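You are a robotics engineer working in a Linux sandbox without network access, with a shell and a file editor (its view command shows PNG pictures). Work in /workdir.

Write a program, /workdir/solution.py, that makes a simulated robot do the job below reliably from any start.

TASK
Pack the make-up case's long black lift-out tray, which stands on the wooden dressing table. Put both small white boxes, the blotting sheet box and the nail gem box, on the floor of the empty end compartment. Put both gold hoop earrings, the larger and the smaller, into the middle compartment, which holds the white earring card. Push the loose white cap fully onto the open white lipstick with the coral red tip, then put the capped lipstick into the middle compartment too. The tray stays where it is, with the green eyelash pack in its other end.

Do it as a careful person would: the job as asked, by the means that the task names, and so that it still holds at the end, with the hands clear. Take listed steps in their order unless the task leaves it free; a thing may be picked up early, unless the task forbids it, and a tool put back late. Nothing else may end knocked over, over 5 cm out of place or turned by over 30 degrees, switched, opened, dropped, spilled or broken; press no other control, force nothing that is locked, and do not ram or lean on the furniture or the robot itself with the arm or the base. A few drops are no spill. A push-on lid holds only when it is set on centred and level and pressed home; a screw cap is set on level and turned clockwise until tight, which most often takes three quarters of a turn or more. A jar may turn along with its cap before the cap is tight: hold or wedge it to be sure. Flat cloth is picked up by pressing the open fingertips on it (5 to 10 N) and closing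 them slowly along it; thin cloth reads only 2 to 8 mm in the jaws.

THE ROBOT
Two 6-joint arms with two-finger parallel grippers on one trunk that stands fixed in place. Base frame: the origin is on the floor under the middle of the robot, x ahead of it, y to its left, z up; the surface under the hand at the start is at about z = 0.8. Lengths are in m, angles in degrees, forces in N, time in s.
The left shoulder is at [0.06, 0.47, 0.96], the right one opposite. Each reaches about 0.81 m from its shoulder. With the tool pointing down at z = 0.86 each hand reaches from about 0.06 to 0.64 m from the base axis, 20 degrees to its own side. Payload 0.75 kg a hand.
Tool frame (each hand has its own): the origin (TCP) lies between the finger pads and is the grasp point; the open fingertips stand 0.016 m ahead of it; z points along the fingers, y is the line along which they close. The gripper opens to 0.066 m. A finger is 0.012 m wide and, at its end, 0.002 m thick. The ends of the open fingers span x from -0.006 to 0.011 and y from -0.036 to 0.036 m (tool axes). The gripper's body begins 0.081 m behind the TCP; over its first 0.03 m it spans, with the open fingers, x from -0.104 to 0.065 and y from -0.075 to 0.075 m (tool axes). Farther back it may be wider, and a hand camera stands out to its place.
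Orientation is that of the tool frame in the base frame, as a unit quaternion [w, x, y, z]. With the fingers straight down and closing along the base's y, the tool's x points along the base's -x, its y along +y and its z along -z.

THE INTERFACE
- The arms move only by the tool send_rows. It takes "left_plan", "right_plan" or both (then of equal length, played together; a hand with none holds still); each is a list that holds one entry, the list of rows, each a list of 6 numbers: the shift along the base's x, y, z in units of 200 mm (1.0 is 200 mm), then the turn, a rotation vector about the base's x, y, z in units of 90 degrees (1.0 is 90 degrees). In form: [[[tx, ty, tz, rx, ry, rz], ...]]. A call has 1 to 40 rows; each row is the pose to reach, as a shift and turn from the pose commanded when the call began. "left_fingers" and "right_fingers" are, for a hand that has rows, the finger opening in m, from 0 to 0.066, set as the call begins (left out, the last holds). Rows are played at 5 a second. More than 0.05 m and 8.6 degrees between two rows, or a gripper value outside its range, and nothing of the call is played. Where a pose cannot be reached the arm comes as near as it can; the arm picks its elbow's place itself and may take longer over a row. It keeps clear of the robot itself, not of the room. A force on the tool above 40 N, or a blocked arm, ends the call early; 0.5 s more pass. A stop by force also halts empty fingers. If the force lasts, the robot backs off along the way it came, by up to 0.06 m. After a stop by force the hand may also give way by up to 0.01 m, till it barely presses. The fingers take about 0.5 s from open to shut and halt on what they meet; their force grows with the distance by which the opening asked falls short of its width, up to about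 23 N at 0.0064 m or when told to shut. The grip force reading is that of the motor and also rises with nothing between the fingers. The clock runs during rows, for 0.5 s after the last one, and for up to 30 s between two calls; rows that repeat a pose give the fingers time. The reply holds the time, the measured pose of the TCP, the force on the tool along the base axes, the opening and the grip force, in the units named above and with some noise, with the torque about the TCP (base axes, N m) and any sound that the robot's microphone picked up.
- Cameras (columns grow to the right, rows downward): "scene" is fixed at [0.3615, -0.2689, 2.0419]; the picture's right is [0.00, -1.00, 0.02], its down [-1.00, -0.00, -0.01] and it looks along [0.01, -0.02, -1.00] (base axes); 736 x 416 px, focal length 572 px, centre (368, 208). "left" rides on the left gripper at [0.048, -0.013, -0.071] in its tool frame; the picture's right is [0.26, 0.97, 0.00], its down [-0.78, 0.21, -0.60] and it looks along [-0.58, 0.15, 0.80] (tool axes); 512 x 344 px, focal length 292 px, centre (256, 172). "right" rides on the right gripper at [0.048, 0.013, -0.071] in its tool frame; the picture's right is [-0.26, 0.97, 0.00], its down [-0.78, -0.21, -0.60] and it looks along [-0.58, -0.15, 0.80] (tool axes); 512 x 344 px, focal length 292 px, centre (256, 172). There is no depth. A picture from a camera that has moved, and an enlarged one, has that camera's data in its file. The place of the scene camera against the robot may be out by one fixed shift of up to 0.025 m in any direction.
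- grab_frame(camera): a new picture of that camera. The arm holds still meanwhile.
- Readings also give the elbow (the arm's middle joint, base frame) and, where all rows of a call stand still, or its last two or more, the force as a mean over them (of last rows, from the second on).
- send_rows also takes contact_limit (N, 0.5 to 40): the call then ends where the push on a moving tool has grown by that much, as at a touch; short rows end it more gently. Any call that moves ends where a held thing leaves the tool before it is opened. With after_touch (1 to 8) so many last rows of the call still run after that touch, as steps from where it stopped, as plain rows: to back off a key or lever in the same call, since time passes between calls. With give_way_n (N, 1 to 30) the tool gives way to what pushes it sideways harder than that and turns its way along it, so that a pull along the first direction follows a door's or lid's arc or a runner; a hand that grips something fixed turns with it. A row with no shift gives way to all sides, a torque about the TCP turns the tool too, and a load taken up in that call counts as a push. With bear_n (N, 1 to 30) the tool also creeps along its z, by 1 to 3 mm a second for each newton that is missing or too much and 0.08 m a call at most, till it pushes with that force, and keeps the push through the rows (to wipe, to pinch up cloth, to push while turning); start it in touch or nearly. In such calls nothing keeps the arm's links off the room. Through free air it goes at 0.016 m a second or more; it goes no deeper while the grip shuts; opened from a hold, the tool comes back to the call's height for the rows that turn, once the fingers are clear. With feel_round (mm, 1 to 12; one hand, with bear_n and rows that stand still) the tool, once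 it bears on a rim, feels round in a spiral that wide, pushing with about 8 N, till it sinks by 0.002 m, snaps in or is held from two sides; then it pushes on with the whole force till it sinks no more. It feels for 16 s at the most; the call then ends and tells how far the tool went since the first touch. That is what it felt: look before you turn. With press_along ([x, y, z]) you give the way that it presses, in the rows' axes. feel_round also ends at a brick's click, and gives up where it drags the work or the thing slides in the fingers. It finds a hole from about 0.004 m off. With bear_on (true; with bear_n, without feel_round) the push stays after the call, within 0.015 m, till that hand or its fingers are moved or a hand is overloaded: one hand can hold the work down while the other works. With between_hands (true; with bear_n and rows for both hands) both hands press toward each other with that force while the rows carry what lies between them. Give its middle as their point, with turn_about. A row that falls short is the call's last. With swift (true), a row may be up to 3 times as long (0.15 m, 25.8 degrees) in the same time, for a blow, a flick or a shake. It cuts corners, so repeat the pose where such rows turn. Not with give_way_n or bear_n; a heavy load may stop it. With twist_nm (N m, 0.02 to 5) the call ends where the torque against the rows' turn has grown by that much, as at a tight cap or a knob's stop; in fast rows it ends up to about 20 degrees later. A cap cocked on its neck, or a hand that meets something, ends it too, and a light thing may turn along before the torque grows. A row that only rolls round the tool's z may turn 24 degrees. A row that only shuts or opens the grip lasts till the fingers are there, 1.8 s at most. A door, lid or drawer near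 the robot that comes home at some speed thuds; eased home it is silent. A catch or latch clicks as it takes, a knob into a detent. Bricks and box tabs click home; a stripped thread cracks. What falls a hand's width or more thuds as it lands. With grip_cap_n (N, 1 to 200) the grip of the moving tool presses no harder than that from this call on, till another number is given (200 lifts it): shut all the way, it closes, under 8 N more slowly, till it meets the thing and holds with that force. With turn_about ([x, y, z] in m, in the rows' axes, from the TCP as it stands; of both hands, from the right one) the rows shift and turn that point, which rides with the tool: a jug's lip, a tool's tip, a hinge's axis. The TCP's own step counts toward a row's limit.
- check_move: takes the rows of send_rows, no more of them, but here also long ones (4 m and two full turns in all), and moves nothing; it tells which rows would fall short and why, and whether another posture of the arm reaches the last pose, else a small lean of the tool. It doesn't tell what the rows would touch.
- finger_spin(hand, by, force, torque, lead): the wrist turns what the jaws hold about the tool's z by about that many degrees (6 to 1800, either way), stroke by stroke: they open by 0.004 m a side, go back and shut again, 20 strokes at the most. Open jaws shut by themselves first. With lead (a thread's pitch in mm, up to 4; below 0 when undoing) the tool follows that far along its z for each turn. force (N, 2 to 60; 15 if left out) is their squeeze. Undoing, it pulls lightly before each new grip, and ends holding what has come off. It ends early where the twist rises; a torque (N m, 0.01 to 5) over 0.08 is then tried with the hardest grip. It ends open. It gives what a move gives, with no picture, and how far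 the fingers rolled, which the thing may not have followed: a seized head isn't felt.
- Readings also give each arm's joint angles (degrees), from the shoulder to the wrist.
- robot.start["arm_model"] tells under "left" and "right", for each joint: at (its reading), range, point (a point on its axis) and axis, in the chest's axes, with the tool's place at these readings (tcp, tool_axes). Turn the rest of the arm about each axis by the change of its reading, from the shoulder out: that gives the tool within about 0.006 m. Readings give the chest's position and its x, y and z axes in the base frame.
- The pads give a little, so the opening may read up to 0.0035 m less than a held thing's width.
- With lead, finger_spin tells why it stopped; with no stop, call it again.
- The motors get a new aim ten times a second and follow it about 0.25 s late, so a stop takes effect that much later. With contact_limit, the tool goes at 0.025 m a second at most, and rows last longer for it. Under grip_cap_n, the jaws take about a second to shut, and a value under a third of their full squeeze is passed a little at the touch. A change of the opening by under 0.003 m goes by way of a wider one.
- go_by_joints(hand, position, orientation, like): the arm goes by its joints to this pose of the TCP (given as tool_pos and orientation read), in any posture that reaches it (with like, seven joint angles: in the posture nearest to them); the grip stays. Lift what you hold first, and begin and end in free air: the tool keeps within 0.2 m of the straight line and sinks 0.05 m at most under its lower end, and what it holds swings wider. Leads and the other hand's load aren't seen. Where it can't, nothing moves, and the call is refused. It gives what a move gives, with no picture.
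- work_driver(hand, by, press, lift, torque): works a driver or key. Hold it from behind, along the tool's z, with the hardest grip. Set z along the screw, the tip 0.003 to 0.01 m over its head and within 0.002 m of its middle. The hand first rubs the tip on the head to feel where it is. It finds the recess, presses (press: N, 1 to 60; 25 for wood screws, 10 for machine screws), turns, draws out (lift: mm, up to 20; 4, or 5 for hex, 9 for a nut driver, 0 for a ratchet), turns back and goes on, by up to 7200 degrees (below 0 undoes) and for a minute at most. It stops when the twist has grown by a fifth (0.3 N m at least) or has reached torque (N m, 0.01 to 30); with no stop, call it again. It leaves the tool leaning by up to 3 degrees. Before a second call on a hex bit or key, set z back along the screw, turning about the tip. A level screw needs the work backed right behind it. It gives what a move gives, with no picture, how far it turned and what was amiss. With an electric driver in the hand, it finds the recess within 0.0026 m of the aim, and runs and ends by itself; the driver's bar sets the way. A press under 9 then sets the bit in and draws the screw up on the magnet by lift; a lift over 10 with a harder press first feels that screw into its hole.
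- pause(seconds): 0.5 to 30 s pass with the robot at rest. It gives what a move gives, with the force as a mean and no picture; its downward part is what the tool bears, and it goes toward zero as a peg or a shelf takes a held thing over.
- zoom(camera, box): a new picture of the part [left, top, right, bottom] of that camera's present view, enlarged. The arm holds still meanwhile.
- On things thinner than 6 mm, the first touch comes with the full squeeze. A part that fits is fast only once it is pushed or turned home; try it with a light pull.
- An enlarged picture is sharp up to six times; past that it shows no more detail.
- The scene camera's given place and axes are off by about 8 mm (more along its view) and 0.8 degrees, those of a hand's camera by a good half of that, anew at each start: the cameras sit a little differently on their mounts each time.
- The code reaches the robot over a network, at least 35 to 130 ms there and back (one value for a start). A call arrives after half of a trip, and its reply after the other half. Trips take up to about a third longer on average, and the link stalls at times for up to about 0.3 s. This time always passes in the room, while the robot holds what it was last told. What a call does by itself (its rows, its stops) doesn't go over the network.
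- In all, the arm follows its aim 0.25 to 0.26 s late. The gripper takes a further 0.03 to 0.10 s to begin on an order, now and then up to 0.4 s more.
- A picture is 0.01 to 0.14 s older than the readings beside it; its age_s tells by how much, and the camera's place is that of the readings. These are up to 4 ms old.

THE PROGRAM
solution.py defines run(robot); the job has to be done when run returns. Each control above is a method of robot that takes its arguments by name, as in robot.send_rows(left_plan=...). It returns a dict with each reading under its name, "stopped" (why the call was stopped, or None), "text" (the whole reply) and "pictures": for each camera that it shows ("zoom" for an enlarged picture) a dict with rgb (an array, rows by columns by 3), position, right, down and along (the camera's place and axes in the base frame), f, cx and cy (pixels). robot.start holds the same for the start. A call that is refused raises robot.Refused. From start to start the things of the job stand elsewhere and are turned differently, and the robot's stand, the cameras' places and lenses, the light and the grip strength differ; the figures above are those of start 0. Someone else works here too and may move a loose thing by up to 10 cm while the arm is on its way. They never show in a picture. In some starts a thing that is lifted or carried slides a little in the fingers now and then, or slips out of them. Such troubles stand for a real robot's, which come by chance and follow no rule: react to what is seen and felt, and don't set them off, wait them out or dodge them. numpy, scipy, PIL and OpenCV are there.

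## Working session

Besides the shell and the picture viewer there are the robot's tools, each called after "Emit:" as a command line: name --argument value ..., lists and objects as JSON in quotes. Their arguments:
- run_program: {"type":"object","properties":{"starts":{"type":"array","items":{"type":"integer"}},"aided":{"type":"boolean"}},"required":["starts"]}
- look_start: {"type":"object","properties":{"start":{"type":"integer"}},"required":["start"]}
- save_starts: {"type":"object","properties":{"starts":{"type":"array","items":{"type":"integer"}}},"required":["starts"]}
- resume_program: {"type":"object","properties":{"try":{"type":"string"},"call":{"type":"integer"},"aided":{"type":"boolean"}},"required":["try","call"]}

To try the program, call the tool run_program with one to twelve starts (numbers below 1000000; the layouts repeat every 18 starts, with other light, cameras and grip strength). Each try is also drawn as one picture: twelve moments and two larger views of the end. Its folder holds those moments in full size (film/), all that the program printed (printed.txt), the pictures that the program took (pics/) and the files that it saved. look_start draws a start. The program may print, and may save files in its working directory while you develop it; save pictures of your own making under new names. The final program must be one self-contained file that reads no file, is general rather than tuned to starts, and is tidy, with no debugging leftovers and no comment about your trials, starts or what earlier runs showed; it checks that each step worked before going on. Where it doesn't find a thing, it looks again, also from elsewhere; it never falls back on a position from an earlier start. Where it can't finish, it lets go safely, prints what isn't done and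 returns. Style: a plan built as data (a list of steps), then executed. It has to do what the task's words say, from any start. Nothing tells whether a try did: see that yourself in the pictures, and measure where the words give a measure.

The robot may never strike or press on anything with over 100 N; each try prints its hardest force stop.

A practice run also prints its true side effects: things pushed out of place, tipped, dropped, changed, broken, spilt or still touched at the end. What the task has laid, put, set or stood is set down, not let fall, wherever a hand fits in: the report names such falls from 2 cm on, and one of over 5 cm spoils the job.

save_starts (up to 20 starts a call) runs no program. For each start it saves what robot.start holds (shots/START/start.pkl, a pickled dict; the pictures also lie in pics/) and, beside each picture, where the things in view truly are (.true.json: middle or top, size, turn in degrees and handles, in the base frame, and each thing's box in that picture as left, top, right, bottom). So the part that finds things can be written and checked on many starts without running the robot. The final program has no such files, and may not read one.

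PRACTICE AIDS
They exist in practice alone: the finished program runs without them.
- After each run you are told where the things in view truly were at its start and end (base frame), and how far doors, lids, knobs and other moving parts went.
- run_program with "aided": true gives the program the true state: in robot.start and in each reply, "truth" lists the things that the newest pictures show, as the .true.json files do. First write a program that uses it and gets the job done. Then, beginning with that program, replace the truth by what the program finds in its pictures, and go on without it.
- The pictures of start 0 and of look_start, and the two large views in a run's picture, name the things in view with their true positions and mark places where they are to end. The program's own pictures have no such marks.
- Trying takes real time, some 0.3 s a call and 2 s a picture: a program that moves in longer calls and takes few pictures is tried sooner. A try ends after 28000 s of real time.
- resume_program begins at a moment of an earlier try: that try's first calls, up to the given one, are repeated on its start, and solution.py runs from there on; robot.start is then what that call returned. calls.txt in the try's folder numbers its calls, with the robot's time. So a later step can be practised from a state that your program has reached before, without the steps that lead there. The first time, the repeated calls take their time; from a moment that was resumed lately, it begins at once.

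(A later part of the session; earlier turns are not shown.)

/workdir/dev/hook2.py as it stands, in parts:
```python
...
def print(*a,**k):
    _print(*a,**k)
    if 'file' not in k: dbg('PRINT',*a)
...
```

View /tmp/m1.png

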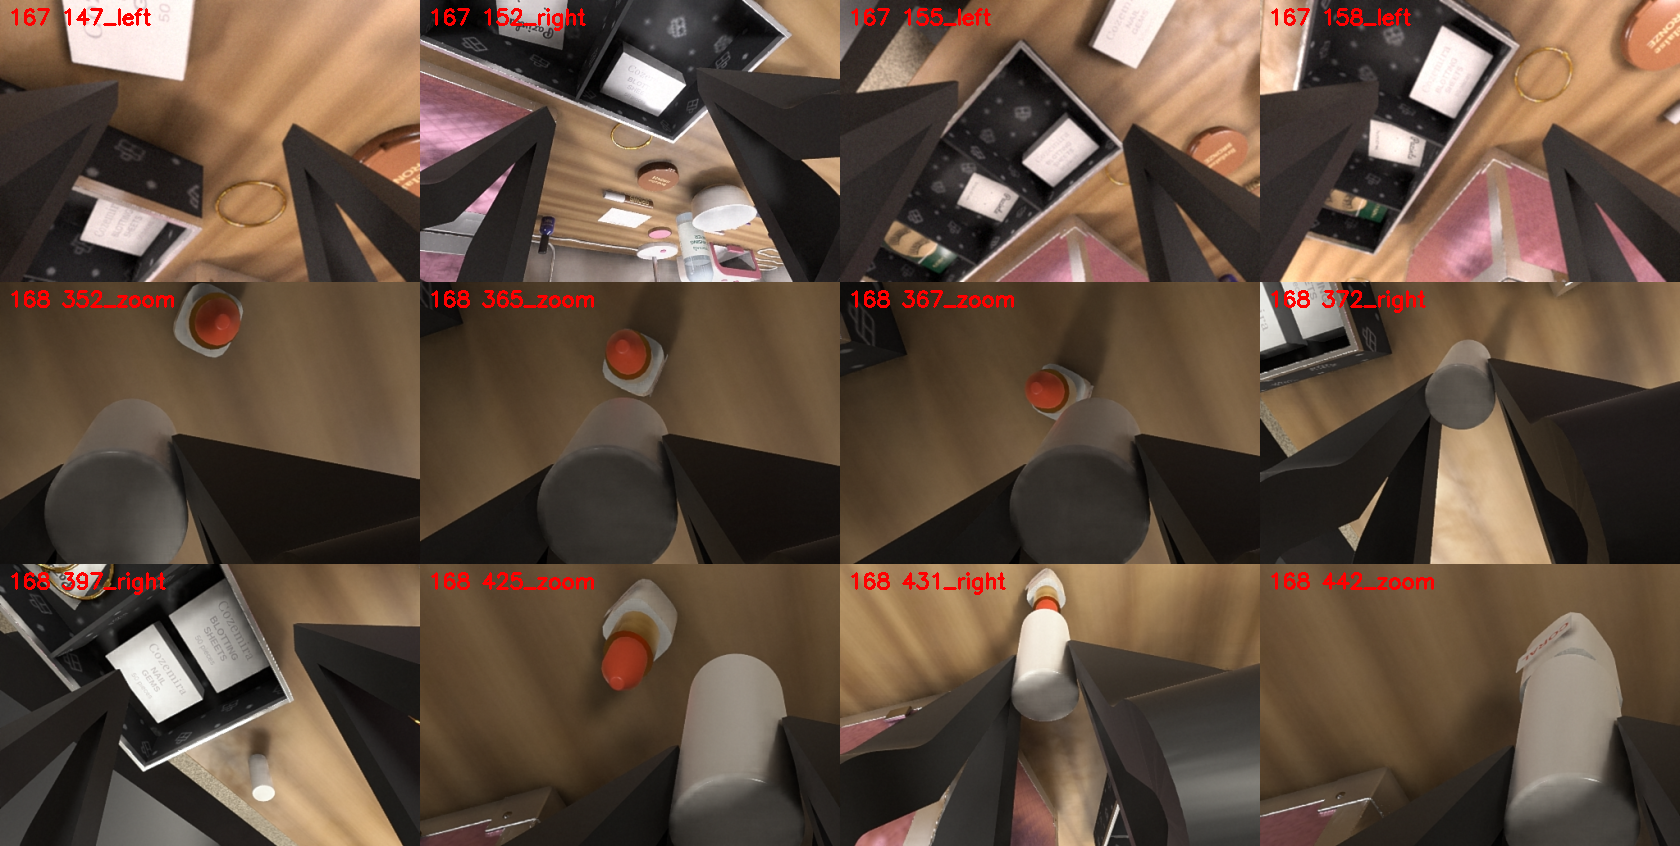

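```bash
cd /workdir; python - <<'EOF'
import os,cv2,numpy as np
ims=[]
for run in ('046_start150','049_start166','049_start169','046_start151'):
    L=[l.split() for l in open(f'runs/{run}/calls.txt')]; L=[l for l in L if l and l[0].isdigit()]
    k=''.join({'grab_frame':'G','zoom':'Z'}.get(l[3],'s') for l in L); t=[float(l[1]) for l in L]; d=np.diff([0]+t)
    G=[i for i,c in enumerate(k) if c!='s']; P=sorted(p for p in os.listdir(f'runs/{run}/pics') if p.endswith('png')); P=P[len(P)-len(G):]
    # a pick's last look (look, fingers, slide, look) that is followed by a rise instead of by short stages down
    for i in G:
        if k[i-3:i]=='Gss' and d[i-2]<1.65 and d[i-1]<1.8 and k[i+1:i+5]!='ssss':
            print(run,'call',i+1,'t',t[i],P[G.index(i)],d[i-4:i+5].round(1))
            c=cv2.resize(cv2.imread(f'runs/{run}/pics/{P[G.index(i)]}'),(420,282),interpolation=cv2.INTER_AREA); cv2.putText(c,f'{run[-3:]} call {i+1}',(8,24),0,.7,(0,0,255),2); ims.append(c)
ims+=[ims[0]*0]*(-len(ims)%4)
cv2.imwrite('/tmp/m1.png',np.vstack([np.hstack(ims[i:i+4]) for i in range(0,len(ims),4)]))
EOF
cmp solution.py runs/049_start171/solution.py && echo "solution.py is the file that was run"; grep -n -i -E "open\(|pickle|truth|imread|imwrite|dbg|debug|trial|earlier run|start [0-9]|layout|TODO" solution.py; grep -n "print(" solution.py; awk 'length>100' solution.py | wc -l
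```

```text
046_start151 call 50 t 98.8 063_left.png [3.4 0.1 0.9 1.6 0.1 1.7 1.3 0.1 3.1]
solution.py is the file that was run
1989:            print(f"While trying to {left[0].text}: {trouble}.")
2003:        print(f"Stopped: {trouble}.")
2005:    print("Not done: " + "; ".join(step.text for step in left) if left else "The tray is packed.")
0
```

View /tmp/m1.png

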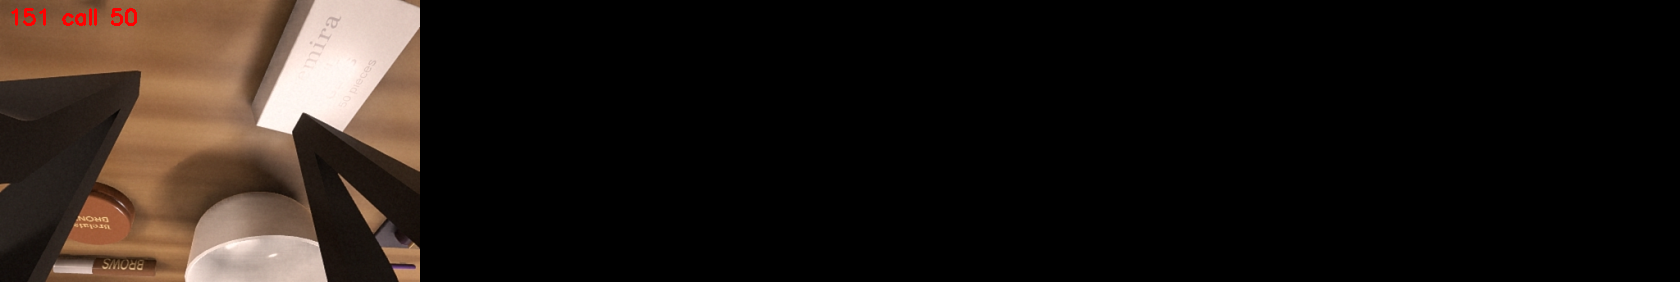

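```bash
cd /workdir; python - <<'EOF'
import os,cv2,numpy as np
ims=[]
for run in ('046_start150','049_start166','049_start169'):
    L=[l.split() for l in open(f'runs/{run}/calls.txt')]; L=[l for l in L if l and l[0].isdigit()]
    k=''.join({'grab_frame':'G','zoom':'Z'}.get(l[3],'s') for l in L); t=[float(l[1]) for l in L]; d=np.diff([0]+t)
    G=[i for i,c in enumerate(k) if c!='s']; P=sorted(p for p in os.listdir(f'runs/{run}/pics') if p.endswith('png')); P=P[len(P)-len(G):]
    for i in G:
        if k[i-3:i]=='Gss' and d[i-2]<1.8 and d[i-1]<1.9 and 'G' in k[i+1:i+7]:
            print(run,'call',i+1,'t',t[i],P[G.index(i)],k[i-4:i+8],d[i-4:i+6].round(1))
            for j in (G[G.index(i)-2],i):
                c=cv2.resize(cv2.imread(f'runs/{run}/pics/{P[G.index(j)]}'),(360,242),interpolation=cv2.INTER_AREA); cv2.putText(c,f'{run[-3:]} call {j+1}',(8,24),0,.7,(0,0,255),2); ims.append(c)
ims+=[ims[0]*0]*(-len(ims)%4)
cv2.imwrite('/tmp/m1.png',np.vstack([np.hstack(ims[i:i+4]) for i in range(0,len(ims),4)]))
EOF
```

```text
046_start150 call 250 t 361.7 286_left.png sGssGssssGsG [1.6 0.  1.5 1.6 0.  1.9 1.  4.5 2.2 0.1]
049_start166 call 161 t 269.3 189_right.png sGssGssssGsG [5.1 0.1 1.3 1.6 0.1 2.  1.2 3.1 2.7 0.1]
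049_start169 call 197 t 325.7 232_left.png sGssGssssGsG [2.2 0.1 1.1 1.6 0.  2.2 1.1 5.5 2.2 0. ]
```

View /tmp/m1.png

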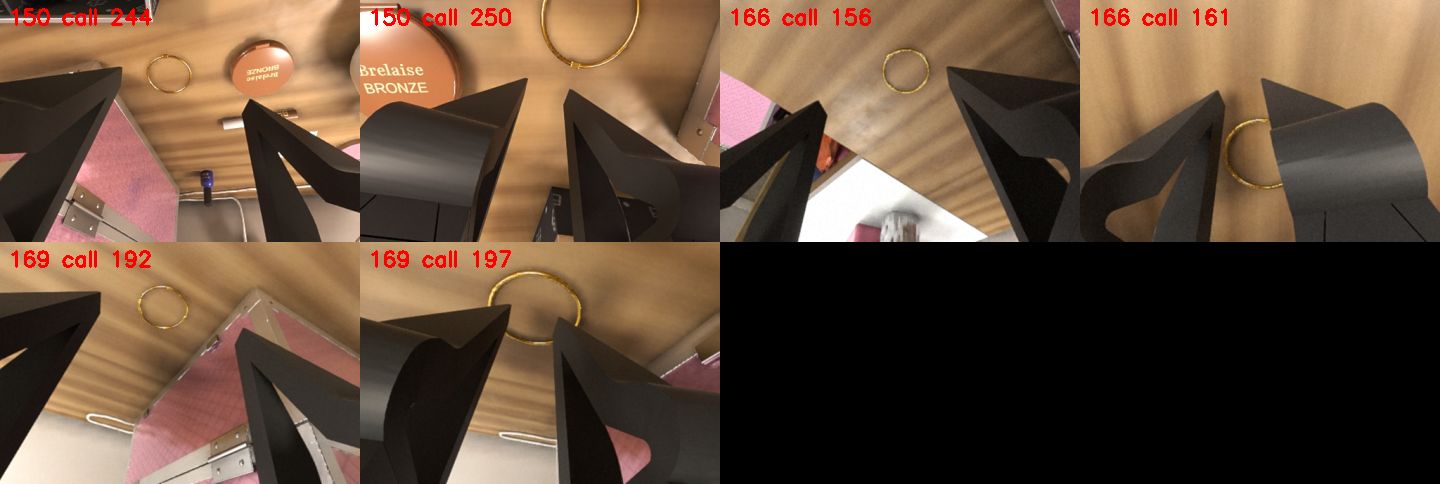

